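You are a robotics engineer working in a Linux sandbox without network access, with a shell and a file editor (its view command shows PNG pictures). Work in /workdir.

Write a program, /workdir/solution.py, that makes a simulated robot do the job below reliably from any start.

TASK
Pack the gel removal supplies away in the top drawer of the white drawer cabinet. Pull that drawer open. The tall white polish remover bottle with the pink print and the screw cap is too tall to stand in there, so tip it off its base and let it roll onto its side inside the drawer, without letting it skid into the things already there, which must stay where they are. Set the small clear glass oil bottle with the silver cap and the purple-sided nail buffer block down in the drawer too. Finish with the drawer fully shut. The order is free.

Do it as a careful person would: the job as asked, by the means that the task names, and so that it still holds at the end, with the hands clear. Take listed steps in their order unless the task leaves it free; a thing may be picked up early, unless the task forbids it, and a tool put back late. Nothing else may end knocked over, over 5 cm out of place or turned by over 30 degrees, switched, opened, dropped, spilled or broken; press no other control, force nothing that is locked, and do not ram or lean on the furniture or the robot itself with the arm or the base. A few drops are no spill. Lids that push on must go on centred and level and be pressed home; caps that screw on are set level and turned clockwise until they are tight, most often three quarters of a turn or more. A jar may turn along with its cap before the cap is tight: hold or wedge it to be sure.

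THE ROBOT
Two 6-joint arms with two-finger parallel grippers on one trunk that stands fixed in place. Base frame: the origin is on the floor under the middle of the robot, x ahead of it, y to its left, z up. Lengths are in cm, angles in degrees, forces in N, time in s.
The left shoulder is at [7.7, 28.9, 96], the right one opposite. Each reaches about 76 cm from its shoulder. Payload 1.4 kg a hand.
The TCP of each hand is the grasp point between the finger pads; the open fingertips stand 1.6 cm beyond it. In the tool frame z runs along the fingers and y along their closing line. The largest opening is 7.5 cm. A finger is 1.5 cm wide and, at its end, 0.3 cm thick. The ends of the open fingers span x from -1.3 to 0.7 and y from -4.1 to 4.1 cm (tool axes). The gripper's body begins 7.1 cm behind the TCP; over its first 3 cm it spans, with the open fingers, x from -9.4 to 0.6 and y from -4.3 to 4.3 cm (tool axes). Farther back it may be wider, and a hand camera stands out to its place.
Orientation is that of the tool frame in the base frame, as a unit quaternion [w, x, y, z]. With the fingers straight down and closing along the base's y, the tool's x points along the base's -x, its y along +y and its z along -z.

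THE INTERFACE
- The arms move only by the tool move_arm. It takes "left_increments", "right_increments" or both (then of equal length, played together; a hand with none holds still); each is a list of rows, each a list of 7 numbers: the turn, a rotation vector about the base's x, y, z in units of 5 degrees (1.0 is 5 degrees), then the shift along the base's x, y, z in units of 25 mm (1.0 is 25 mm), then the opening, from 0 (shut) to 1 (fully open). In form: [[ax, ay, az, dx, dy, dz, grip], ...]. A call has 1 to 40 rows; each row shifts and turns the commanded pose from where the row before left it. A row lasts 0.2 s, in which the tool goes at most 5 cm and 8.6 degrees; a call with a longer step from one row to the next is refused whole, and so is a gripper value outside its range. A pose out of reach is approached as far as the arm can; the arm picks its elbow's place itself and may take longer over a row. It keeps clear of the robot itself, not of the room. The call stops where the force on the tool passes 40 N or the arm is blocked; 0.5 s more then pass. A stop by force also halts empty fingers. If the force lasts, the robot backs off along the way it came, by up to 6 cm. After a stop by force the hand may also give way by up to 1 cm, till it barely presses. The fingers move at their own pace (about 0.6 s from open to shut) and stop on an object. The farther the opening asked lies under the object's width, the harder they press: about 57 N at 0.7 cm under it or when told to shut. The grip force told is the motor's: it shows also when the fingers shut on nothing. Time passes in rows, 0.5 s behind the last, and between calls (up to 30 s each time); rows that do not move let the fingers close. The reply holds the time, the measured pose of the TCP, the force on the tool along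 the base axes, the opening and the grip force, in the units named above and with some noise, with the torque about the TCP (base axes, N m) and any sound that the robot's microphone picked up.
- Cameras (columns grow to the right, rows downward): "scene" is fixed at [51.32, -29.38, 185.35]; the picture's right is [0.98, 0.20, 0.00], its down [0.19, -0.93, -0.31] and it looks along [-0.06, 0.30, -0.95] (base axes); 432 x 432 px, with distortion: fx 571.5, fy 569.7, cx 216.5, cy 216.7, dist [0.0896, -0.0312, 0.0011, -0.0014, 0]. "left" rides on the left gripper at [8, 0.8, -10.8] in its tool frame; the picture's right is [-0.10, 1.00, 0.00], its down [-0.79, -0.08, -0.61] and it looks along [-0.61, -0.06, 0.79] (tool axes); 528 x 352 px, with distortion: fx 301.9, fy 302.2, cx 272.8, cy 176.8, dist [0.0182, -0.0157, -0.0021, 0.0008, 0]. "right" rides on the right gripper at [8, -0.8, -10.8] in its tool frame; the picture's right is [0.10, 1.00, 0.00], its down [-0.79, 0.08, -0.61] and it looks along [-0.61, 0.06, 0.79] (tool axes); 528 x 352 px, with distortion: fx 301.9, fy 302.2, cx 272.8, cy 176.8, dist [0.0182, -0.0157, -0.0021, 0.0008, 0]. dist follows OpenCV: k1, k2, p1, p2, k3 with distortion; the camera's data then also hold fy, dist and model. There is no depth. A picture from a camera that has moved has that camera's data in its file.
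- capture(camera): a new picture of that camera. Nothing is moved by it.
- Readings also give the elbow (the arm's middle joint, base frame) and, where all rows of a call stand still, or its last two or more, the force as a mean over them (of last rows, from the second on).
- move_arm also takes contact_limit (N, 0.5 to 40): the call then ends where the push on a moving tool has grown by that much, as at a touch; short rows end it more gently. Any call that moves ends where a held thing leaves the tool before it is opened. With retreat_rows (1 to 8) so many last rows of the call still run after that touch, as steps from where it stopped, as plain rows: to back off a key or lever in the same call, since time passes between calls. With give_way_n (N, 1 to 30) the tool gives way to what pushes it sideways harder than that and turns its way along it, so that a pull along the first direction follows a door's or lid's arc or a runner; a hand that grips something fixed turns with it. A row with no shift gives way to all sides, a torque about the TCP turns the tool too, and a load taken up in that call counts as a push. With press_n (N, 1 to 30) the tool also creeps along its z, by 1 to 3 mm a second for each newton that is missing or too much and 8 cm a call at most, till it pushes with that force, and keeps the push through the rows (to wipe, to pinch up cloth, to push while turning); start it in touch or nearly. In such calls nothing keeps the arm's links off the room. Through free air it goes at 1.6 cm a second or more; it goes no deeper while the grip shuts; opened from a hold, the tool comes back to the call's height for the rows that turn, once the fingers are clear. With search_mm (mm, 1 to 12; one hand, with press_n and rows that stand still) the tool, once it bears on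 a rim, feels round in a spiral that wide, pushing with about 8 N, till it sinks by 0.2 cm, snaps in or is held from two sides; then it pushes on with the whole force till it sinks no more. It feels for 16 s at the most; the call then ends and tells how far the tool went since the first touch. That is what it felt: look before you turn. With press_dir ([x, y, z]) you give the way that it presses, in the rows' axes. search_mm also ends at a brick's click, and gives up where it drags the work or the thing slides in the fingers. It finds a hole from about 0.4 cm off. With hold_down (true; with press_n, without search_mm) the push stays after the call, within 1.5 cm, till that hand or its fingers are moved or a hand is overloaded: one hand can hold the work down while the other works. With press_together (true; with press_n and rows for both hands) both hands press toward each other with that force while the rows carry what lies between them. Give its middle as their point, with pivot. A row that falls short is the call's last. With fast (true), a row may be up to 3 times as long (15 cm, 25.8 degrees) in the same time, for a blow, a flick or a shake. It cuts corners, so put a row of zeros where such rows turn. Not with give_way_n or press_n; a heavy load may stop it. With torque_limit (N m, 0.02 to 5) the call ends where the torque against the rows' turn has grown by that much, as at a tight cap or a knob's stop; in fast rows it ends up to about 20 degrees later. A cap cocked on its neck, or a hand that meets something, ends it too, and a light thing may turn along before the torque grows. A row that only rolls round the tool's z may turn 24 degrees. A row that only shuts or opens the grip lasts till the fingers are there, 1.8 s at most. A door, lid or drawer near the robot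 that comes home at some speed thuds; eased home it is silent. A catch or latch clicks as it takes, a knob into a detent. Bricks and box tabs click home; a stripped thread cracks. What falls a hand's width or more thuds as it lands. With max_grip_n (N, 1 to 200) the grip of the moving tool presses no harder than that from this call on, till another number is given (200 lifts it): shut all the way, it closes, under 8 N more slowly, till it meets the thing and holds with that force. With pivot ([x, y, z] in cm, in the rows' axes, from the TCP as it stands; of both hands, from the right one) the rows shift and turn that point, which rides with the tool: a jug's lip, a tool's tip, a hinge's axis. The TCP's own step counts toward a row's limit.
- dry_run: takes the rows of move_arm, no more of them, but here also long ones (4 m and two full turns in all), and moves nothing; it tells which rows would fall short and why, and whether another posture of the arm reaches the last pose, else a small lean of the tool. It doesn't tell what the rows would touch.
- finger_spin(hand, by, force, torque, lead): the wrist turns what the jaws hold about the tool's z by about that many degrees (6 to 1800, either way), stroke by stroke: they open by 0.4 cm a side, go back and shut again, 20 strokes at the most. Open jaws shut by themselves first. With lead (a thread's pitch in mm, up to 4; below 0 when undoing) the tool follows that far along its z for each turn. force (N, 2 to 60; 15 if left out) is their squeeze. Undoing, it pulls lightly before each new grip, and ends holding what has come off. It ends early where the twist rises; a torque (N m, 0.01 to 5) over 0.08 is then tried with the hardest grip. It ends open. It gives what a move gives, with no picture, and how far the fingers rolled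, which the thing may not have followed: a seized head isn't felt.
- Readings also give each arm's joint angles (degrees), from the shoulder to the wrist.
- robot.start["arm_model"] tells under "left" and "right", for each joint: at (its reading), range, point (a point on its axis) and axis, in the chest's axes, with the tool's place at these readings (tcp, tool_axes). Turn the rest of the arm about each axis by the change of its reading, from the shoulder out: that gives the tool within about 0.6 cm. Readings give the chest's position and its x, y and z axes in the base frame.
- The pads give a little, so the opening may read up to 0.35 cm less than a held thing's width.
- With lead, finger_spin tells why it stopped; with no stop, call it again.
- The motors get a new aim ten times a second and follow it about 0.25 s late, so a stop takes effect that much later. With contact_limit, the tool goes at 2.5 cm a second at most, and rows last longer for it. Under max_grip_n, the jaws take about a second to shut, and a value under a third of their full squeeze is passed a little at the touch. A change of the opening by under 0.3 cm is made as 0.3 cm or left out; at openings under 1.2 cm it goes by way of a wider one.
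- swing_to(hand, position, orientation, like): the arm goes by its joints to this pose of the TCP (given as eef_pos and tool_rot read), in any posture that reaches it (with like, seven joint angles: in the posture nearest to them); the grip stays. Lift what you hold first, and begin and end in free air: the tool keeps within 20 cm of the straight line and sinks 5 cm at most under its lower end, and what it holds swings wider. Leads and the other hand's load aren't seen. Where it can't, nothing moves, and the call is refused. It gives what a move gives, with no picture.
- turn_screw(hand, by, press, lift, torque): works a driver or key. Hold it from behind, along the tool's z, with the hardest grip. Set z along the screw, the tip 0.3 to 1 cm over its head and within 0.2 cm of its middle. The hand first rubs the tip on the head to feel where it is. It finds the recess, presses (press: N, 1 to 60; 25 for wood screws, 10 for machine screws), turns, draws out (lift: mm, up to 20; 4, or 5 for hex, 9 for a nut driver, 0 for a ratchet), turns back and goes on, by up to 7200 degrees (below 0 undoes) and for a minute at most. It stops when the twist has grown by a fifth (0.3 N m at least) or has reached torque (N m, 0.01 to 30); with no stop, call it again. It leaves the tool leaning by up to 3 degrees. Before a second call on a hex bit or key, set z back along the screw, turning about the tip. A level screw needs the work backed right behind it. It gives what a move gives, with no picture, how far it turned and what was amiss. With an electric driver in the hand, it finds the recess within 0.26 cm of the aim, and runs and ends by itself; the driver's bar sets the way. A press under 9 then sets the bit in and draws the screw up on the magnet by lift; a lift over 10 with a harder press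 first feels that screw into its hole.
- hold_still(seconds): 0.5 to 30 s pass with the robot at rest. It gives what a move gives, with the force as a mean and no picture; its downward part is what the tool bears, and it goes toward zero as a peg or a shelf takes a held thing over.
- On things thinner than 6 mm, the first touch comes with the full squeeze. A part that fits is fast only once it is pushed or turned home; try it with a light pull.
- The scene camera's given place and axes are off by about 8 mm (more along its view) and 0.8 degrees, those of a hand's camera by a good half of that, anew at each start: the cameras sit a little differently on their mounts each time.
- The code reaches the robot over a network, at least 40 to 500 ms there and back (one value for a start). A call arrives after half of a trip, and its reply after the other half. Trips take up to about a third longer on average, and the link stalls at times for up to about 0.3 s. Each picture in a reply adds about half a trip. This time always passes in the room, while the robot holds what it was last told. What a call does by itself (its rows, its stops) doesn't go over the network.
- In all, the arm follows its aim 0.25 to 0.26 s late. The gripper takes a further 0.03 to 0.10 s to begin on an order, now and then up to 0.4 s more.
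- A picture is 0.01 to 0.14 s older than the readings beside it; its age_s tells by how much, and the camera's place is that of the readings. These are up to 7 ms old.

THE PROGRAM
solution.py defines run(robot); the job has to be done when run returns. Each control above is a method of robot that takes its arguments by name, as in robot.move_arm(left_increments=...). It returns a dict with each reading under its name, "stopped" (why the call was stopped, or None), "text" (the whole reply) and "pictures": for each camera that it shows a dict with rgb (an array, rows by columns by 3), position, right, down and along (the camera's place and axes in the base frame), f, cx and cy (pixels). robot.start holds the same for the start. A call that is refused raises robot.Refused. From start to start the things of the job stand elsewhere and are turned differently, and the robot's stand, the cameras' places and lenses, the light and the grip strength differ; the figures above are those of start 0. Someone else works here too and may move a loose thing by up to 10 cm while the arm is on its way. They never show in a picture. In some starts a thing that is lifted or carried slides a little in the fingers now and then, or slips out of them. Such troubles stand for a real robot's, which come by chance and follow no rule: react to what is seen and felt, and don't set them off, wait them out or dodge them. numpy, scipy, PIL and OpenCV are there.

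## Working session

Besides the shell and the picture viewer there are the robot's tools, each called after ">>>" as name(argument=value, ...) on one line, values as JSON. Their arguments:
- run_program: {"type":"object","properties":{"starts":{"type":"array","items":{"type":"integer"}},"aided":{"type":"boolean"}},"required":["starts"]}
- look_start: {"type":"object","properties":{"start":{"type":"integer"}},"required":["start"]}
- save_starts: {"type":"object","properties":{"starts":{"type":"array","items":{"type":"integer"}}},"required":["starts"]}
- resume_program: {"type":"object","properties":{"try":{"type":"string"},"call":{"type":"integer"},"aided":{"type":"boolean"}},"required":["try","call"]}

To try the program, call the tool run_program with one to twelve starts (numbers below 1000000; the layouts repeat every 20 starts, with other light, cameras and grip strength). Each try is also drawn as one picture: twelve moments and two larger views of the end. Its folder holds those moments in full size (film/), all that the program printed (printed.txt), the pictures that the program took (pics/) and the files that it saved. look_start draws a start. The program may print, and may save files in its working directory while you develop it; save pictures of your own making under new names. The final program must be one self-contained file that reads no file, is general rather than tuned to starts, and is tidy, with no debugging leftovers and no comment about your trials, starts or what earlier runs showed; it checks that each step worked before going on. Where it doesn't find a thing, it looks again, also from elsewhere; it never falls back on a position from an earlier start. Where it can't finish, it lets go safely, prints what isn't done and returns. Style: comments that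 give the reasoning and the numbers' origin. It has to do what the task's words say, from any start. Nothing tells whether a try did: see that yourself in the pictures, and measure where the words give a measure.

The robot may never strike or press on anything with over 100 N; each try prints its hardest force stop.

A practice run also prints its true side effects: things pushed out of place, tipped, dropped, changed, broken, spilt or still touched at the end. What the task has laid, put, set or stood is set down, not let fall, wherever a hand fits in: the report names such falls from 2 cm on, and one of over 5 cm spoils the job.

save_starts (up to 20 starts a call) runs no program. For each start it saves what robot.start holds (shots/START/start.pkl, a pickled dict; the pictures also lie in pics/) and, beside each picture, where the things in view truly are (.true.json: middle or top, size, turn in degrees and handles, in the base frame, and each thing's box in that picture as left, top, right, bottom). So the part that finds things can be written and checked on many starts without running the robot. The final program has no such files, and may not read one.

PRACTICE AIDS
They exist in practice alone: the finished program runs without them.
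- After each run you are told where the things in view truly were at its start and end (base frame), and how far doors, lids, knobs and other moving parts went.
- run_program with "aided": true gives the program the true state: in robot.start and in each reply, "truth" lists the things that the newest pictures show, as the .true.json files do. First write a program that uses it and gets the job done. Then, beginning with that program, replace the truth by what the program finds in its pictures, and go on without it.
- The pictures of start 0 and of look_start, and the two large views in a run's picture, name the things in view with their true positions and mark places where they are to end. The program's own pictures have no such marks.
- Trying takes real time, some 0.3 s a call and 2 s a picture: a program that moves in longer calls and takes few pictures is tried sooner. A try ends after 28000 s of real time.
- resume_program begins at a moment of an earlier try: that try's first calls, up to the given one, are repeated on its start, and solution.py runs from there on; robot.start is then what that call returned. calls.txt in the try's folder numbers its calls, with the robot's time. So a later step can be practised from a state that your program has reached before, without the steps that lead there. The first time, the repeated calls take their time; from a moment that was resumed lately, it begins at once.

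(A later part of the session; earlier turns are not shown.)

```bash
cd /workdir && cat src/70_job.py
```

```text
# --------------------------------------------------------------------------
# The job.
# --------------------------------------------------------------------------

# Some ten times what each weighs; the buffer is foam.
GRIP_FORCE = {REMOVER: 20.0, OIL: 15.0, BUFFER: 8.0}
OPEN_ENOUGH = 24.0      # the contents take up about 10 cm, and the falling remover needs 14 more
SHUT = 0.5              # the pictures show the shut drawer within 0.2 cm of flush
ASTRAY = 3.0            # two views of one thing differ by less, for all the play in the arms
PUSHES = 3              # tries at pushing the remover over before it is tipped in the fingers
TRIES = 6               # failures at one part of the job before it is given up
# Directions to look in (room's frame): down and ahead, then from either side, then flatter.
SIDES = np.array([(0.2, 0.0, -1.0), (0.2, 0.45, -1.0), (0.2, -0.45, -1.0), (0.8, 0.0, -1.0)])


def patch(us, vs, zs):
    return np.stack(grid(us, vs, zs), -1)


def moved_with(p, R, old, new):
    """A pose of the tool on a thing that has turned up elsewhere; None if it lies too differently for that."""
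    own = 2 if old.lying else np.abs(old.axes[2]).argmin()
    turned = wrap(bearing(new.axes[:, own]) - bearing(old.axes[:, own]), 360 if old.lying else SYMMETRY[old.name])
    if old.height != new.height or abs(turned) > 15 or np.linalg.norm((new.centre - old.centre)[:2]) > ASTRAY:
        return None
    return new.centre + turn(2, turned) @ (p - old.centre), turn(2, turned) @ R


class Job:
    """Works out, again and again, what is to be done next from what has been seen."""

    def __init__(self, robot):
        self.robot = robot
        readings = dict(robot.start)
        left, right = self.hands = [Hand(robot, name, readings) for name in HANDS]
        left.other, right.other = right, left
        self.hand = left                # the one at work
        self.room = None
        self.opened = False             # the drawer is out, and its contents are known
        self.set_down = set()           # what a hand has put in the drawer
        self.pushes = 0                 # tries at pushing the remover over
        self.failures = collections.Counter()

    def choose(self, plan, *details):
        """Give the work to the hand with the cheapest plan; returns that plan's poses."""
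        plans = [plan(hand, *details) for hand in self.hands]
        best = np.argmin([cost + 0.3 * (hand is not self.hand) for hand, (cost, _, _) in zip(self.hands, plans)])
        if not np.isfinite(plans[best][0]):
            raise Trouble("neither arm reaches")
        self.hand = self.hands[best]
        return plans[best][1:]

    # ---- looking

    def look_at(self, points, along, hand=None):
        """A picture of points (room's frame) from about 45 cm; None if no hand gets there."""
        details = self.room.to_base(points), self.room.axes @ along, 45.0
        plans = {h: plan_view(h, *details) for h in ([hand] if hand else self.hands)}
        hand = min(plans, key=lambda h: plans[h][0] + 0.7 * (h is not self.hand))
        cost, p, R = plans[hand]
        if cost > 10:
            return None
        self.hand, hand.opening = hand, FULL_GAP
        hand.travel(p, R)
        return hand.look()

    def look_at_cabinet(self, hand=None, **options):
        """How the cabinet's front shows, from the first side from which it shows well; else None."""
        for aside in (0.0, 0.3, -0.3):
            view = self.look_at(patch([FRONT_U], (-15, 0, 15), (25, 40, 55, 66)), (0.75, aside, -0.65), hand)
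            seen = view and Seen(view, self.room, **options)
            if seen and seen.score > 0.3:
                return seen
        return None

    def find_furniture(self):
        """Roughly in the scene picture, then closely with each hand's camera, which also shows that hand's skew."""
        def views():
            yield View(self.robot.start["pictures"]["scene"])
            for hand in self.hands:
                hand.park()
            yield View(self.robot.capture(camera="scene")["pictures"]["scene"])
            for hand in self.hands:
                yield hand.look()

        fits = (find_room(Sight(view, furniture=True)) for view in views())
        room = next((room for room, score in fits if score > 0.3), None)
        if room is None:
            raise Trouble("the cabinet isn't in sight")
        room.missing = dict.fromkeys(SIZE)
        self.room = self.hands[0].room = self.hands[1].room = room
        for hand in self.hands:
            seen = self.look_at_cabinet(hand, about=(FRONT_U, 0, 52), reach=8.0, rolls=(-5, -2.5, 0, 2.5, 5), tilt=2.5)
            if seen:
                p, R = hand.read_pose()
                hand.skew = hand.skew - to_rotvec(seen.turn) @ hand.wrist_axes(p, R)
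                room.origin[:2] -= (seen.undo(p) - p)[:2]

    def spot(self, view, wanted=None):
        """Enter the things that a picture shows.  Returns the wanted one just as it shows there, or None."""
        room, sight, feet, found = self.room, Sight(view), self.room.footing(), {}
        for name in [*room.things, *room.missing]:
            # Someone may have moved it by 10 cm, and the remover's middle goes as far when it falls.
            near = np.linalg.norm((feet - room.things[name].centre)[:, :2], axis=1) < 15 if name in room.things else ...
            thing, score = find_thing(sight, name, feet[near])
            # What merely happens to be in the picture has to show whole, and more surely.
            spare, whole = (0.0, 0.6) if name == wanted else (0.04, 0.9)
            if score > SURE[name] + spare and share_in_sight(view, thing) > whole:
                # A flat line of sight tells the place worse than it is known already.
                if name == wanted or name in room.missing or unit(view.eye - thing.centre)[2] > 0.7:
                    found[name] = thing
        if wanted in found and not self.inside(wanted):
            # A small difference is one between the views, and holds for the neighbours too.
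            shift = (found[wanted].centre - room.things[wanted].centre) * (1, 1, 0)
            for name, thing in room.things.items():
                thing.centre += shift * (np.linalg.norm(shift) < ASTRAY and not self.inside(name))
        for thing in found.values():
            room.note(thing)
        return found.get(wanted)

    def look_in_drawer(self, along, wanted=None, pulls=None):
        """Enter how far the drawer is out and what is in it.  Returns the wanted thing, and where the floor showed."""
        room = self.room
        points = np.r_[patch(np.linspace(FRONT_U - room.pull, 0, 5), (-12, 0, 12), [DRAWER_Z + 3]),
                       patch([2 - room.pull], (-12, 0, 12), [GAP_TOP_Z])]
        if wanted in room.things:
            points = np.r_[points, np.repeat(room.to_room(room.things[wanted].box().corners()), 2, 0)]
        view = self.look_at(points, along)
        if not view:
            return None, False
        seen = Seen(view, room, (-10, 0, GAP_TOP_Z), 2.0, (-1.5, 0, 1.5), pulls)
        if seen.score > 0.35:
            room.pull, view = seen.pull, seen.righted(view)
        elif pulls is not None:
            return None, False
        thing = self.spot(view, wanted)
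        boxes, shown = find_contents(view, room)
        for box in [] if room.missing else boxes:
            if np.min([b.distance(box.corners()) for b in room.contents] + [np.full(8, np.inf)], 0).max() > 1.5:
                room.contents.append(box)
        return thing, shown

    def check(self, name):
        """See how a thing has come to rest in the drawer."""
        if not any(self.look_in_drawer(along, name)[0] for along in SIDES):
            self.room.lose(name, self.room.things[name].centre)
            raise Trouble("it doesn't show in the drawer")

    def survey(self):
        """Look for what is missing: round where it was, over the desk and in the drawer, from one side after another."""
        room = self.room
        spots = [room.to_room(near)[:2] for near in room.missing.values() if near is not None and not room.in_drawer(near)]
        spots += [(-16, 36), (-16, 54), None, (5, 36), (5, 58)]
        for along, spot in itertools.product(SIDES, spots):
            if not room.missing:
                return
            if spot is not None:
                view = self.look_at(patch((-11, 0, 11), (-11, 0, 11), [DESK_Z + 3]) + (*spot, 0), along + (0.25, 0, 0))
                if view:
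                    self.spot(view)
            elif self.opened:
                self.look_in_drawer(along)
        for name in list(room.missing):
            print(f"The {name} isn't to be found.")
            del room.missing[name]

    # ---- the drawer

    def open_drawer(self):
        room = self.room
        p, R = self.choose(plan_pull)
        hand, inwards = self.hand, room.axes[:, 0]
        hand.opening = HANDLE_GAP
        hand.travel(p[0], R[0])
        seen = Seen(hand.look(), room, (-room.pull, 0, HANDLE_Z), 2.0, (-2, 0, 2))
        if seen.score < 0.22:
            hand.shun(p[0], R[0])
            raise Trouble("the handle doesn't show where it should")
        room.origin[:2] += seen.shift[:2]
        p = p + seen.shift
        hand.move(p[1] - 3.5 * R[1][:, 2], R[1], within=0.3)
        hand.follow(p[1], R[1], 4.0)
        gripped = 0.5 < hand.fingers(0, 30.0) < 1.9         # the bar is 1.2 cm thick
        if gripped and not hand.follow(p[2:], R[2:], 7.0):
            lag = (hand.pose()[0] - p[-1]) @ inwards
            if lag > 0.7:
                hand.follow(p[-1], R[-1], 4.0, strain=-min(lag, 2.0) * inwards)
        if gripped:
            room.slide(-room.to_room(hand.pose()[0])[0])
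        enough = OPEN_ENOUGH if self.failures["opening"] else -room.to_room(p[-1])[0] - 3.0
        slipped = hand.read("finger_gap") < 0.5
        hand.relax()
        hand.fingers(HANDLE_GAP)
        p, R = hand.pose()
        hand.follow(p - 3.5 * R[:, 2], R, 6.0)
        if not gripped:
            raise Trouble("the fingers missed the handle")
        hand.withdraw(5.0)

        # Look from more sides till nearly all of the floor that is out has been seen.
        shown, pulls = False, np.arange(0, 42, 0.8) if slipped else room.pull + np.arange(-4, 4.1, 0.8)
        for along in SIDES:
            shown = shown | self.look_in_drawer(along, pulls=None if np.any(shown) else pulls)[1]
            if np.any(shown) and shown[:int((room.pull - 4) / FLOOR_CELL)].mean() > 0.85:
                break
        if not np.any(shown) or room.pull < enough:
            raise Trouble("the drawer doesn't show as open")
        self.opened = True

    def shut_drawer(self):
        room = self.room
        p, R = self.choose(plan_push)
        hand, inwards = self.hand, room.axes[:, 0]
        hand.fingers(0, 10.0)
        hand.travel(p[0], R[0])
        hand.move(p[1], R[1], within=0.5)
        hand.heard = ""
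        stopped = hand.follow(p[2:], R[2:], 5.0)
        # The last 2 cm go against a catch, which clicks as it takes.
        for strain in (2.0, 3.5, 5.0):
            if not stopped and "click" not in hand.heard:
                stopped = hand.follow(p[-1], R[-1], 3.0, strain=strain * inwards)
        p, R = hand.pose()
        room.slide(max(0.0, FRONT_U - room.to_room(p + R @ (-0.3, 0, FINGERTIP))[0]))
        hand.move(p - 4.0 * inwards + 2.0 * UP, R)
        seen = room.pull < 4 and self.look_at_cabinet(about=(0, 0, HANDLE_Z), reach=2.5, rolls=(-2, 0, 2),
                                                      pulls=np.arange(0, 4.1, 0.5))
        if seen or "click" in hand.heard:
            room.slide(seen.pull if seen else 0.0)
        if room.pull > SHUT:
            raise Trouble("the drawer is still out")

    # ---- the things

    def home_in(self, name, planned, p, R):
        """Look at a thing from close by.  Returns the planned pose as moved with it; None if a new plan is needed."""
        thing = self.spot(self.hand.look(), name)
        if thing is None:
            self.room.lose(name, planned.centre)
            self.hand.shun(p, R)
            raise Trouble("it isn't where it was")
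        return moved_with(p, R, planned, thing)

    def close_on(self, name, width):
        """Shut the fingers and tell by their gap whether they hold the thing; if not, they end open."""
        hand = self.hand
        for _ in range(3):
            opening, gap = hand.opening, hand.fingers(0, GRIP_FORCE[name])
            # The buffer's foam gives by a quarter; the bottles' caps are under 0.6 of their width.
            if 0.62 * width < gap < width + 0.7:
                return True
            hand.fingers(opening)
            if gap < width:
                break
            # A fingertip has caught on something, such as the desk's edge.
            hand.move(hand.pose()[0] + 0.35 * UP, within=0.15)
        return False

    def pick(self, carry, name):
        """Close in on a thing, steering by the hand's camera, and lift it.  Returns False if it has been moved."""
        room, hand = self.room, carry.hand
        planned, p, R = copy.deepcopy(room.things[name]), carry.p, carry.R
        hand.opening = FULL_GAP
        hand.travel(p - STAND_OFF * R[:, 2], R)
        for back in (4.0, 3.0):
            pose = self.home_in(name, planned, carry.p, carry.R)
            if pose is not None:
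                p, R = pose
                hand.opening = open_for(carry.width, 3.5)
                # The hand may think itself a little too high or low; the plans go by the desk's true height.
                way = [*p[:2], carry.p[2]] - np.array([[0.0], [3.0]]) * R[:, 2]
            if pose is None or hand.quality(way, R[None], hand.opening, without=[name], graze=True).min() < 0.3:
                hand.withdraw(6.0)
                return False
            hand.move(p - back * R[:, 2], R, within=0.3)
        if name == BUFFER:
            hand.touch_down(p, R)
            hand.follow(hand.pose()[0] - 0.25 * UP, R, 3.0)
        else:
            hand.follow(p, R, 4.0)
        if not self.close_on(name, carry.width):
            hand.shun(p, R)
            raise Trouble("the fingers didn't close on it")
        thing = room.things.pop(name)
        thing.centre[2] += p[2] - carry.p[2]
        centre, axes = in_tool(thing, *hand.pose())
        hand.load, hand.unloaded = (name, centre * (1, 0, 1), axes), hand.slack
        hand.width = hand.read("finger_gap")
        self.set_down.discard(name)
        hand.withdraw(5.0)
        self.still_held()
        return True

    def still_held(self):
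        hand = self.hand
        if hand.read("finger_gap") < hand.width - 0.6:
            self.room.lose(hand.load[0], hand.held().centre)
            hand.load, hand.slack = None, hand.unloaded
            raise Trouble("it slipped out of the fingers")

    def put(self, places):
        """Set what is held down at the best of some places, feeling for the ground."""
        hand = self.hand
        p, R, cost = put_poses(hand, places, *hand.load[1:], hand.width + 0.4)
        if not np.isfinite(cost).any():
            raise Trouble("there is no place for it within reach")
        p, R = p[cost.argmin()], R[cost.argmin()]
        hand.travel(p + 9.0 * UP, R)
        hand.move(p + 3.0 * UP, R, speed=6.0)
        self.still_held()
        hand.touch_down(p, R)
        self.still_held()
        self.let_go()

    def let_go(self):
        hand = self.hand
        thing = hand.held()
        self.room.note(thing)
        if self.room.in_drawer(thing.centre):
            self.set_down.add(thing.name)
        hand.load, hand.slack = None, hand.unloaded
        hand.relax()
        hand.fingers(open_for(hand.width, 2.4))
        hand.withdraw()

    def carry(self, name, carry):
        self.hand = carry.hand
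        if not self.pick(carry, name):
            raise Trouble("it has been moved")
        self.put(carry.places)
        if name in self.set_down and not self.to_be_tipped(name):
            self.check(name)

    def tip(self):
        """Push the remover over, by its cap, where it stands in the drawer."""
        room = self.room
        self.pushes += 1
        p, R = self.choose(plan_tip)
        hand = self.hand
        hand.opening = FULL_GAP
        hand.travel(p[0], R[0])
        pose = self.home_in(REMOVER, copy.deepcopy(room.things[REMOVER]), p[0], R[0])
        if pose is None:
            raise Trouble("it doesn't stand as it was put")
        p = p + pose[0] - p[0]
        hand.fingers(FORK_GAP)
        hand.move(p[1], R[1], within=0.3)
        hand.follow(p[2:], R[2:], 3.0)
        hand.move(p[0], R[0])
        self.check(REMOVER)
        if not room.things[REMOVER].lying:
            raise Trouble("it still stands")

    # ---- what comes next

    def inside(self, name):
        return name in self.room.things and self.room.in_drawer(self.room.things[name].centre)

    def packed(self, name):
        """The remover has to lie, and the oil to stand, for it might leak."""
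        return name in self.set_down and self.inside(name) and self.room.things[name].lying == (name == REMOVER)

    def to_be_tipped(self, name):
        if name != REMOVER or name not in self.set_down or not self.inside(name) or self.pushes >= PUSHES:
            return False
        thing = self.room.things[name]
        return thing.axes[2, 2] > 0.95 and room_to_fall(self.room, thing.centre - UP * thing.height / 2) > 0.3

    def plan_for(self, name):
        """The remover is stood up, to be pushed over.  Failing that, it is let go leaning past its balance, or laid."""
        for lean in (0, 35, 90)[int(self.pushes >= PUSHES):] if name == REMOVER else (0,):
            carry = plan_carry(self.hands, self.room.things[name], drawer_places(self.room, name, lean))
            if carry.hand:
                break
        return carry

    def next_step(self):
        """What the next step is about, and the step; None when nothing more can be done before shutting."""
        room = self.room
        if room.missing:
            return "looking", self.survey
        if not self.opened:
            return "opening", self.open_drawer
        todo = [name for name in SIZE if name in room.things and not self.packed(name) and self.failures[name] < TRIES]
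        if REMOVER in todo and self.to_be_tipped(REMOVER):
            return REMOVER, self.tip
        # The remover goes first, while it has room to fall; of the others, the one that is easier to get at.
        for names in [n for n in todo if n == REMOVER], [n for n in todo if n != REMOVER]:
            plans = {name: self.plan_for(name) for name in names}
            name = min(names, key=lambda n: plans[n].cost + (n == OIL), default=None)
            if name and plans[name].hand:
                return name, lambda: self.carry(name, plans[name])
        return None

    def attempt(self, about, step):
        """Take a step; if it fails, say why and get the hand free."""
        try:
            step()
            return True
        except (Trouble, self.robot.Refused) as trouble:
            print(f"{about}: {trouble}")
            self.failures[about] += 1
            self.get_free()
            return False

    def get_free(self):
        """Back away, and put down what is held: on the desk, in the drawer, or else on whatever lies below."""
        hand = self.hand
        hand.withdraw(6.0)
        for make, lean in (desk_places, 0), (drawer_places, 0), (desk_places, 90), (None, 0):
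            if hand.load:
                try:
                    self.still_held()
                    if make:
                        self.put(make(self.room, hand.load[0], lean))
                    else:
                        self.lower_here()
                except (Trouble, self.robot.Refused):
                    hand.withdraw(6.0)

    def lower_here(self):
        hand, thing = self.hand, self.hand.held()
        below = thing.centre - np.arange(0, 50, 0.25)[:, None] * UP
        free = np.min([b.distance(below) for b in self.room.supports() + self.room.obstacles()], 0) > thing.height / 2
        if not free.all():
            p, R = hand.pose()
            hand.touch_down(p - 0.25 * free.argmin() * UP, R)
            self.let_go()

    def work(self):
        while not self.attempt("finding the cabinet", self.find_furniture):
            if self.failures["finding the cabinet"] >= 2:
                return
        # Each thing may need some carries, but the job has to end even if they lead nowhere.
        for _ in range(40):
            step = self.next_step()
            if step is None or self.failures[step[0]] >= TRIES or self.hand.load:
                break
            self.attempt(*step)
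        for _ in range(3):
            blocked = self.hand.load or self.inside(REMOVER) and not self.room.things[REMOVER].lying
            if self.room.pull > SHUT and not blocked:
                self.attempt("shutting", self.shut_drawer)

    def leave(self):
        for self.hand in self.hand, self.hand.other:
            if not self.attempt("parking", self.hand.park):
                self.attempt("parking", self.hand.park)

    def undone(self):
        if self.room is None:
            return ["the cabinet wasn't found, so nothing is packed"]
        left = [f"the {name} isn't packed as it should be" for name in SIZE if not self.packed(name)]
        return left + ["the drawer isn't shut"] * bool(self.room.pull > SHUT)


def run(robot):
    job = Job(robot)
    job.work()
    job.leave()
    undone = job.undone()
    print("Not done: " + "; ".join(undone) + "." if undone else "All three things are in the drawer, and it is shut.")
```

```bash
cd /workdir && cat src/60_plans.py
```

```text
# --------------------------------------------------------------------------
# Choosing grips, places and paths.  Every plan has a cost; the cheapest is
# taken, and one that can't be carried out costs infinitely much.
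# --------------------------------------------------------------------------

FINGERTIP = 1.6         # the fingertips stand this far beyond the TCP
STAND_OFF = 9.0         # a thing is looked at from this far back along the fingers
HANDLE_GAP = 3.6        # round the 1.2 cm bar; the far finger still fits between bar and drawer front
RELAY = 2.0             # the cost of setting a thing down on the way
FORK_GAP = 1.7          # well under the 2.8 cm of the remover's cap


def risk(clearance, wanted=3.0, least=0.7):
    """The cost of having little room.  The hand is placed to about 0.5 cm."""
    return np.where(clearance > least, np.maximum(wanted - clearance, 0) ** 2, np.inf)


def open_for(width, spare):
    return min(FULL_GAP, width + spare)


class Grips:
    """Candidate poses of the tool on a thing, with the width gripped and a cost for each."""

    def __init__(self, p, R, width, cost):
        self.p, self.R = np.broadcast_to(p, R.shape[:-1]).copy(), R
        self.width, self.cost = np.broadcast_to(width, len(R)), np.broadcast_to(cost, len(R))


def grips_on(thing):
    """The fingers always close along a level line, on two opposite faces or round a bottle."""
    foot = thing.centre - UP * thing.height / 2
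    if thing.name == REMOVER and not thing.lying:
        # On the straight wall, just under the shoulder; the cap then stays short of the palm.
        tilt, towards = grid(range(0, 61, 5), range(-180, 180, 15))
        return Grips(foot + 8.0 * UP, leaning(tilt, towards), 4.8, (tilt / 50) ** 2)
    box = thing.box()
    if thing.name == OIL and not thing.lying:
        # On two faces of the glass, which leaves the cap alone.
        tilt, quarter = grid(range(-20, 51, 5), range(4))
        return Grips(foot + 3.0 * UP, leaning(tilt, box.yaw + 90 * quarter), 3.5, (tilt / 40) ** 2)
    if thing.lying:
        # A lying bottle is taken across, at the height on it that an upright one is taken at.
        axis = thing.axes[:, 2]
        tilt, half = grid(range(-50, 61, 5), range(2))
        along = (8.0 if thing.name == REMOVER else 3.0) - thing.size[2] / 2
        return Grips(thing.centre + along * axis + 0.5 * UP, leaning(tilt, bearing(axis) + 180 * half),
                     thing.size[0], (tilt / 60) ** 2 + np.maximum(tilt - 40, 0) / 8)     # flat views mislead
    tilt, quarter = grid(range(-20, 46, 5), range(4))
    width = 2 * box.half[(quarter.astype(int) + 1) % 2]
    # The fingertips go down to the desk.  A leaning finger's lowest corner is its trailing one
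    # (0.7 cm from the TCP) or its leading one (1.3 cm); the pads' middle is put over the buffer's.
    t = np.radians(tilt)
    lowest = FINGERTIP * np.cos(t) + np.maximum(0.7 * np.sin(t), -1.3 * np.sin(t))
    behind = 1.0 * np.sin(t) + 0.3 * np.cos(t)
    p = foot + lowest[:, None] * UP - behind[:, None] * heading(box.yaw + 90 * quarter)
    return Grips(p, leaning(tilt, box.yaw + 90 * quarter), width, (tilt / 30) ** 2 + (width - 2.7) / 3)


def pick_costs(hand, thing, grips):
    """From the clearance at the grip, on the way in, and with the thing lifted."""
    gap = open_for(grips.width.max(), 3.5)
    free = np.full(len(grips.R), np.inf)
    for offset in (0.0, -0.5 * STAND_OFF * grips.R[:, :, 2], -STAND_OFF * grips.R[:, :, 2], 5.0 * UP):
        live = free > 0
        there = hand.quality((grips.p + offset)[live], grips.R[live], gap, without=[thing.name], graze=True)
        free[live] = np.minimum(free[live], there)
    return risk(free) + grips.cost


class Places:
    """Candidate poses of a thing that is set down with its middle over some spots, and a cost for each.

    A bottle may lean towards some bearings: on its base's edge, or at 90 degrees on its side.
    """

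    def __init__(self, name, spots, cost, lean=0.0, towards=range(-180, 180, 15)):
        index, way, spin = grid(np.flatnonzero(np.isfinite(cost)), towards, range(0, 360, 90) if lean else [0])
        self.name, self.cost, self.lean = name, cost[index.astype(int)], lean
        self.centre = spots[index.astype(int)] + UP * (np.abs(turn(1, lean)[2]) @ SIZE[name]) / 2
        self.axes = turn(2, way) @ turn(1, lean) @ turn(2, spin)

    def thing(self, i):
        return Thing(self.name, self.centre[i], self.axes[i])


def footroom(room, name, feet):
    """Free space round a thing that stands at these spots."""
    radius = SIZE[name][0] / 2 if name == REMOVER else np.hypot(*SIZE[name][:2]) / 2
    return np.min([b.distance(feet + 1.0 * UP) for b in room.obstacles(without=[name])], 0) - radius


def room_to_fall(room, feet):
    """Free space round the remover as it falls from these spots towards the cabinet.

    It turns about the far edge of its base, and its cap has to pass under the cabinet's upper rail.
    """
    radius, _, height = np.array(SIZE[REMOVER]) / [2, 2, 1]
    ahead = FRONT_U - room.to_room(feet)[..., 0] - radius
    rail = np.hypot(np.maximum(ahead, 0), GAP_TOP_Z - DRAWER_Z) - np.hypot(height, radius + 1.4)
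    lane = feet[..., None, :] + np.arange(-1, 16, 2.0)[:, None] * room.axes[:, 0] + 1.0 * UP
    others = room.contents + [t.box() for name, t in room.things.items() if name != REMOVER]
    return np.min([b.distance(lane).min(-1) - radius for b in others] + [rail + 0.5], 0)


def drawer_places(room, name, lean=0.0):
    """Spots on the free floor of the open drawer."""
    u, v = grid(np.arange(INSIDE_U - room.pull + 3, FRONT_U - 3, 1.5), np.arange(-10.5, 10.6, 1.5))
    feet = room.to_base(np.c_[u, v, np.full(len(u), DRAWER_Z)])
    free = footroom(room, name, feet)
    if name != REMOVER:
        return Places(name, feet, risk(free, 3.5, 1.2) / 2)
    # The bottle is to lie along the drawer, for so it can't roll when the drawer moves,
    # and to one side, which leaves room for the other things.
    cost = risk(np.minimum(free, room_to_fall(room, feet)), 3.5, 1.2) + np.abs(np.abs(v) - 7.0) / 4
    if lean:
        return Places(name, feet + np.sin(np.radians(lean)) * SIZE[name][2] / 2 * room.axes[:, 0], cost, lean, [room.yaw])
    return Places(name, feet, cost)


def desk_places(room, name, lean=0.0):
    """Spots on the bare part of the desk, best near its corner by the cabinet, which both arms reach."""
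    u, v = grid((4.5, 6.5, 9, 12, 16, 20, 24), (5, 6.5, 9, 12, 16, 20, 25, 30, 35))
    feet = room.to_base(np.c_[DESK_U + u, DESK_V + v, np.full(len(u), DESK_Z)])
    # A tall thing keeps farther from the edges than a flat one, which can't topple off.
    free = np.minimum(footroom(room, name, feet), np.minimum(u, v) - (1.0 if name == BUFFER else 2.7))
    if lean:
        free -= (SIZE[name][2] - SIZE[name][0]) / 2
    return Places(name, feet, risk(free, 4.0, 2.0) + (u + v) / 60, lean, range(-180, 180, 30))


def put_poses(hand, places, centre, axes, width):
    """Tool poses that put a thing, held as given in the tool's frame, at the places; and their costs."""
    R = places.axes @ axes.T
    p = places.centre - R @ centre
    # A bottle that leans or lies is let go between fingers that stand to its left and right.
    free = np.where((np.abs(R[:, 2, 1]) < 0.3) | (places.lean == 0), np.inf, 0.0)
    for rise in (0.0, 4.0, 9.0):
        live = free > 0
        there = hand.quality(p[live] + rise * UP, R[live], open_for(width, 2.0), without=[places.name], graze=True)
        free[live] = np.minimum(free[live], there)
    return p, R, risk(free) + places.cost


def in_tool(thing, p, R):
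    """A thing's middle and axes in the tool's frame.  The round remover's y is taken along the closing line."""
    axes = R.T @ thing.axes
    if thing.name == REMOVER:
        axes = axes @ turn(2, bearing(axes[1]) - 90)
    return R.T @ (thing.centre - p), axes


class Carry:
    """A plan to take a thing with one hand and one grip to one of some places."""

    def __init__(self, cost=np.inf, hand=None, p=None, R=None, width=None, places=None):
        self.cost, self.hand, self.p, self.R, self.width, self.places = cost, hand, p, R, width, places


def carries(hand, thing, places, known):
    """For each place, the cheapest way of this hand to bring the thing there: costs, and which of the grips.

    What a place costs depends only on how the thing sits in the fingers; known keeps that between calls.
    """
    grips = grips_on(thing)
    picks = pick_costs(hand, thing, grips)
    costs, chosen = np.full(len(places.cost), np.inf), np.zeros(len(places.cost), int)
    for i in np.flatnonzero(np.isfinite(picks)):
        centre, axes = in_tool(thing, grips.p[i], grips.R[i])
        kind = (hand.name, *np.round(axes[:, 2], 2), grips.width[i])
        if kind not in known:
            known[kind] = put_poses(hand, places, centre, axes, grips.width[i])[2]
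        better = picks[i] + known[kind] < costs
        costs[better], chosen[better] = picks[i] + known[kind][better], i
    return costs, chosen, grips


def plan_direct(hands, thing, places, known):
    best = Carry()
    for hand in hands:
        costs, chosen, grips = carries(hand, thing, places, known)
        if costs.size and costs.min() < best.cost:
            i = chosen[costs.argmin()]
            best = Carry(costs.min(), hand, grips.p[i], grips.R[i], grips.width[i], places)
    return best


def plan_carry(hands, thing, goals):
    """The next carry that brings a thing to one of the goals: directly, or by way of the desk.

    On the desk it can be handed to the other arm, taken with another grip, turned round or stood up.
    """
    known = {}
    best = plan_direct(hands, thing, goals, known)
    for hand, lean in itertools.product(hands, (0, 90) if thing.lying else (0,)):
        if best.cost < RELAY + 0.5:
            break
        stops = desk_places(hand.room, thing.name, lean)
        costs, chosen, grips = carries(hand, thing, stops, {})
        ways = bearing(stops.axes[:, :, 2 if lean else 0]).round() % (360 if lean else SYMMETRY[thing.name])
        looks = np.c_[stops.centre, ways]
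        for _ in range(150):
            if not costs.size or costs.min() + RELAY >= best.cost:
                break
            j = costs.argmin()
            alike = np.abs(looks - looks[j]).max(1) < 0.1
            total = costs[j] + RELAY + plan_direct(hands, stops.thing(j), goals, known).cost
            if total < best.cost:
                i, stop = chosen[j], copy.copy(stops)
                stop.cost = np.where(alike, 0.0, stops.cost + 5.0)
                best = Carry(total, hand, grips.p[i], grips.R[i], grips.width[i], stop)
            costs[alike] = np.inf
    return best


def preceded(p, R, offset):
    """Paths with one more pose before them, from which they are begun."""
    return np.concatenate([(p[:, 0] + offset)[:, None], p], 1), np.concatenate([R[:, :1], R], 1)


def plan_pull(hand):
    """How this hand can draw the drawer out: cost, and tool poses from short of the handle to open.

    One finger goes behind the bar and one before it.  The tool leans forward to
    reach the shut drawer and rises about the bar as it comes near the robot.
    """
    room = hand.room
    pull, first, last, roll, aside = grid(range(26, 38), range(25, 60, 5), (5, 12, 20, 30), (-90, 90), (-20, 0, 20))
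    out = room.pull + np.linspace(0, 1, 9) * (pull[:, None] - room.pull)
    tilt = first[:, None] + out / pull[:, None] * (last - first)[:, None]
    R = leaning(tilt, room.yaw, roll[:, None]) @ turn(1, aside[:, None])
    p = room.to_base([0, 0, HANDLE_Z]) - out[..., None] * room.axes[:, 0]
    p, R = preceded(p, R, -8.0 * R[:, 0, :, 2])
    free = hand.quality(p, R, HANDLE_GAP, without=["drawer"], graze=True).min(1)
    # The aim runs ahead of the dragging drawer, and the hand has to come off the bar.
    for beyond in (2.0 * room.axes[:, 0], 3.5 * R[:, -1, :, 2]):
        free = np.minimum(free, hand.quality(p[:, -1] - beyond, R[:, -1], HANDLE_GAP, without=["drawer"]))
    cost = risk(free, 1.8, 0.4) + (37 - pull) / 3 + np.abs(aside) / 15 + np.abs(first - 35) / 20 + np.abs(last - 20) / 30
    i = cost.argmin()
    return cost[i], p[i], R[i]


def plan_tip(hand):
    """How this hand can push the standing remover over: cost, and tool poses from over it to past its balance.

    The fingers, a little open, are a fork for the cap: it can't slide off to the side, so the bottle
    falls straight along the drawer.  It is past its balance when the cap has gone about 5 cm.
    The cap's near side rises as the bottle tips.  The fork rises faster, for its friction would
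    otherwise hold that side down, and the base would slide on the smooth floor.
    """
    room = hand.room
    cap = room.things[REMOVER].centre + (SIZE[REMOVER][2] / 2 - 1.0) * UP
    tilt, = grid(range(10, 61, 5))
    R = leaning(tilt, room.yaw)
    # The fingers' slanted edges touch, 1 cm up from their ends.
    touch = cap - 1.1 * room.axes[:, 0] - R @ [-1.9, 0.0, 0.6]
    p = touch[:, None] + np.array([(-2.5, 0, -1.3), (-1.0, 0, -1.3), (2.5, 0, 0.4), (7.0, 0, 0.4)]) @ room.axes.T
    p, R = preceded(p, np.repeat(R[:, None], 4, 1), 6.0 * UP - 2.0 * room.axes[:, 0])
    R[:, 0] = leaning(np.minimum(tilt, 22), room.yaw)       # steep enough for the camera to see the bottle's base
    cost = risk(hand.quality(p, R, FORK_GAP, without=[REMOVER]).min(1)) + np.abs(tilt - 40) / 30
    i = cost.argmin()
    return cost[i], p[i], R[i]


def plan_push(hand):
    """How this hand can push the drawer in: cost, and tool poses from over its handle to shut.

    The shut fingers press on the front, over the handle, where nothing can hook them on leaving.
    """
    room = hand.room
    first, last, roll, aside = grid((15, 25, 35, 45), (30, 40, 50, 60), range(-90, 91, 30), (-6, 0, 6))
    u = FRONT_U - np.linspace(room.pull + 2.5, 0, 9)
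    R = leaning(last[:, None] + (u - FRONT_U) / 38 * (last - first)[:, None], room.yaw, roll[:, None])
    tips = room.to_base(np.stack(np.broadcast_arrays(u, aside[:, None], HANDLE_Z + 3.0), -1))
    p, R = preceded(tips - R @ [-0.3, 0.0, FINGERTIP], R, 4.0 * UP)
    # The front is meant to be touched, so the arm is checked as if it stayed 2 cm short of it.
    free = hand.quality(p[:, 2:] - 2.0 * room.axes[:, 0], R[:, 2:], 0.0, without=["drawer"]).min(1)
    free = np.minimum(free, hand.quality(p[:, :2], R[:, :2], 0.0).min(1))
    free = np.minimum(free, hand.margin(p[:, -1] + 3.0 * room.axes[:, 0], R[:, -1]))
    cost = risk(free, 2.0, 0.4) + np.abs(aside) / 20 + np.abs(last - 40) / 30
    i = cost.argmin()
    return cost[i], p[i], R[i]


def plan_view(hand, points, along, distance):
    """A pose from which the hand's camera sees points, as nearly along a direction as it can: cost and pose."""
    target = np.mean(points, 0)
    tilt, towards, roll, reach, high = grid(range(-10, 61, 10), range(-180, 180, 15), (-60, -30, 0, 30, 60),
                                            distance * np.array([0.7, 0.85, 1.0, 1.2]), (6, 15))
    R = leaning(tilt, towards, roll)
    # The fingers fill the picture's lower part, so the target is put some degrees over the camera's axis.
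    sight = apply(R @ turn(1, high), hand.camera.axes[:, 2])
    eye = target - reach[:, None] * sight
    p = eye - R @ hand.camera.eye
    cost = np.degrees(np.arccos(np.clip(sight @ unit(along), -1, 1))) / 10 + np.abs(reach / distance - 1) * 3
    seen = hand.camera.shows(hand.camera.project((points - p[:, None]) @ R))
    cost += np.abs(roll) / 90 + 8 * (1 - seen.mean(1)) + np.where(hand.margin(p, R) > 7, 0, np.inf)
    few = np.argsort(cost)[:600]
    line = eye[few, None] + np.linspace(0, 0.8, 9)[:, None] * (target - eye[few])[:, None]
    hidden = np.min([b.distance(line).min(1) for b in hand.room.supports() + hand.room.fixtures()], 0) < 2.0
    cost = cost[few] + risk(hand.quality(p[few], R[few], FULL_GAP), 4.0, 2.3) + np.where(hidden, np.inf, 0)
    i = few[cost.argmin()]
    return cost.min(), p[i], R[i]
```

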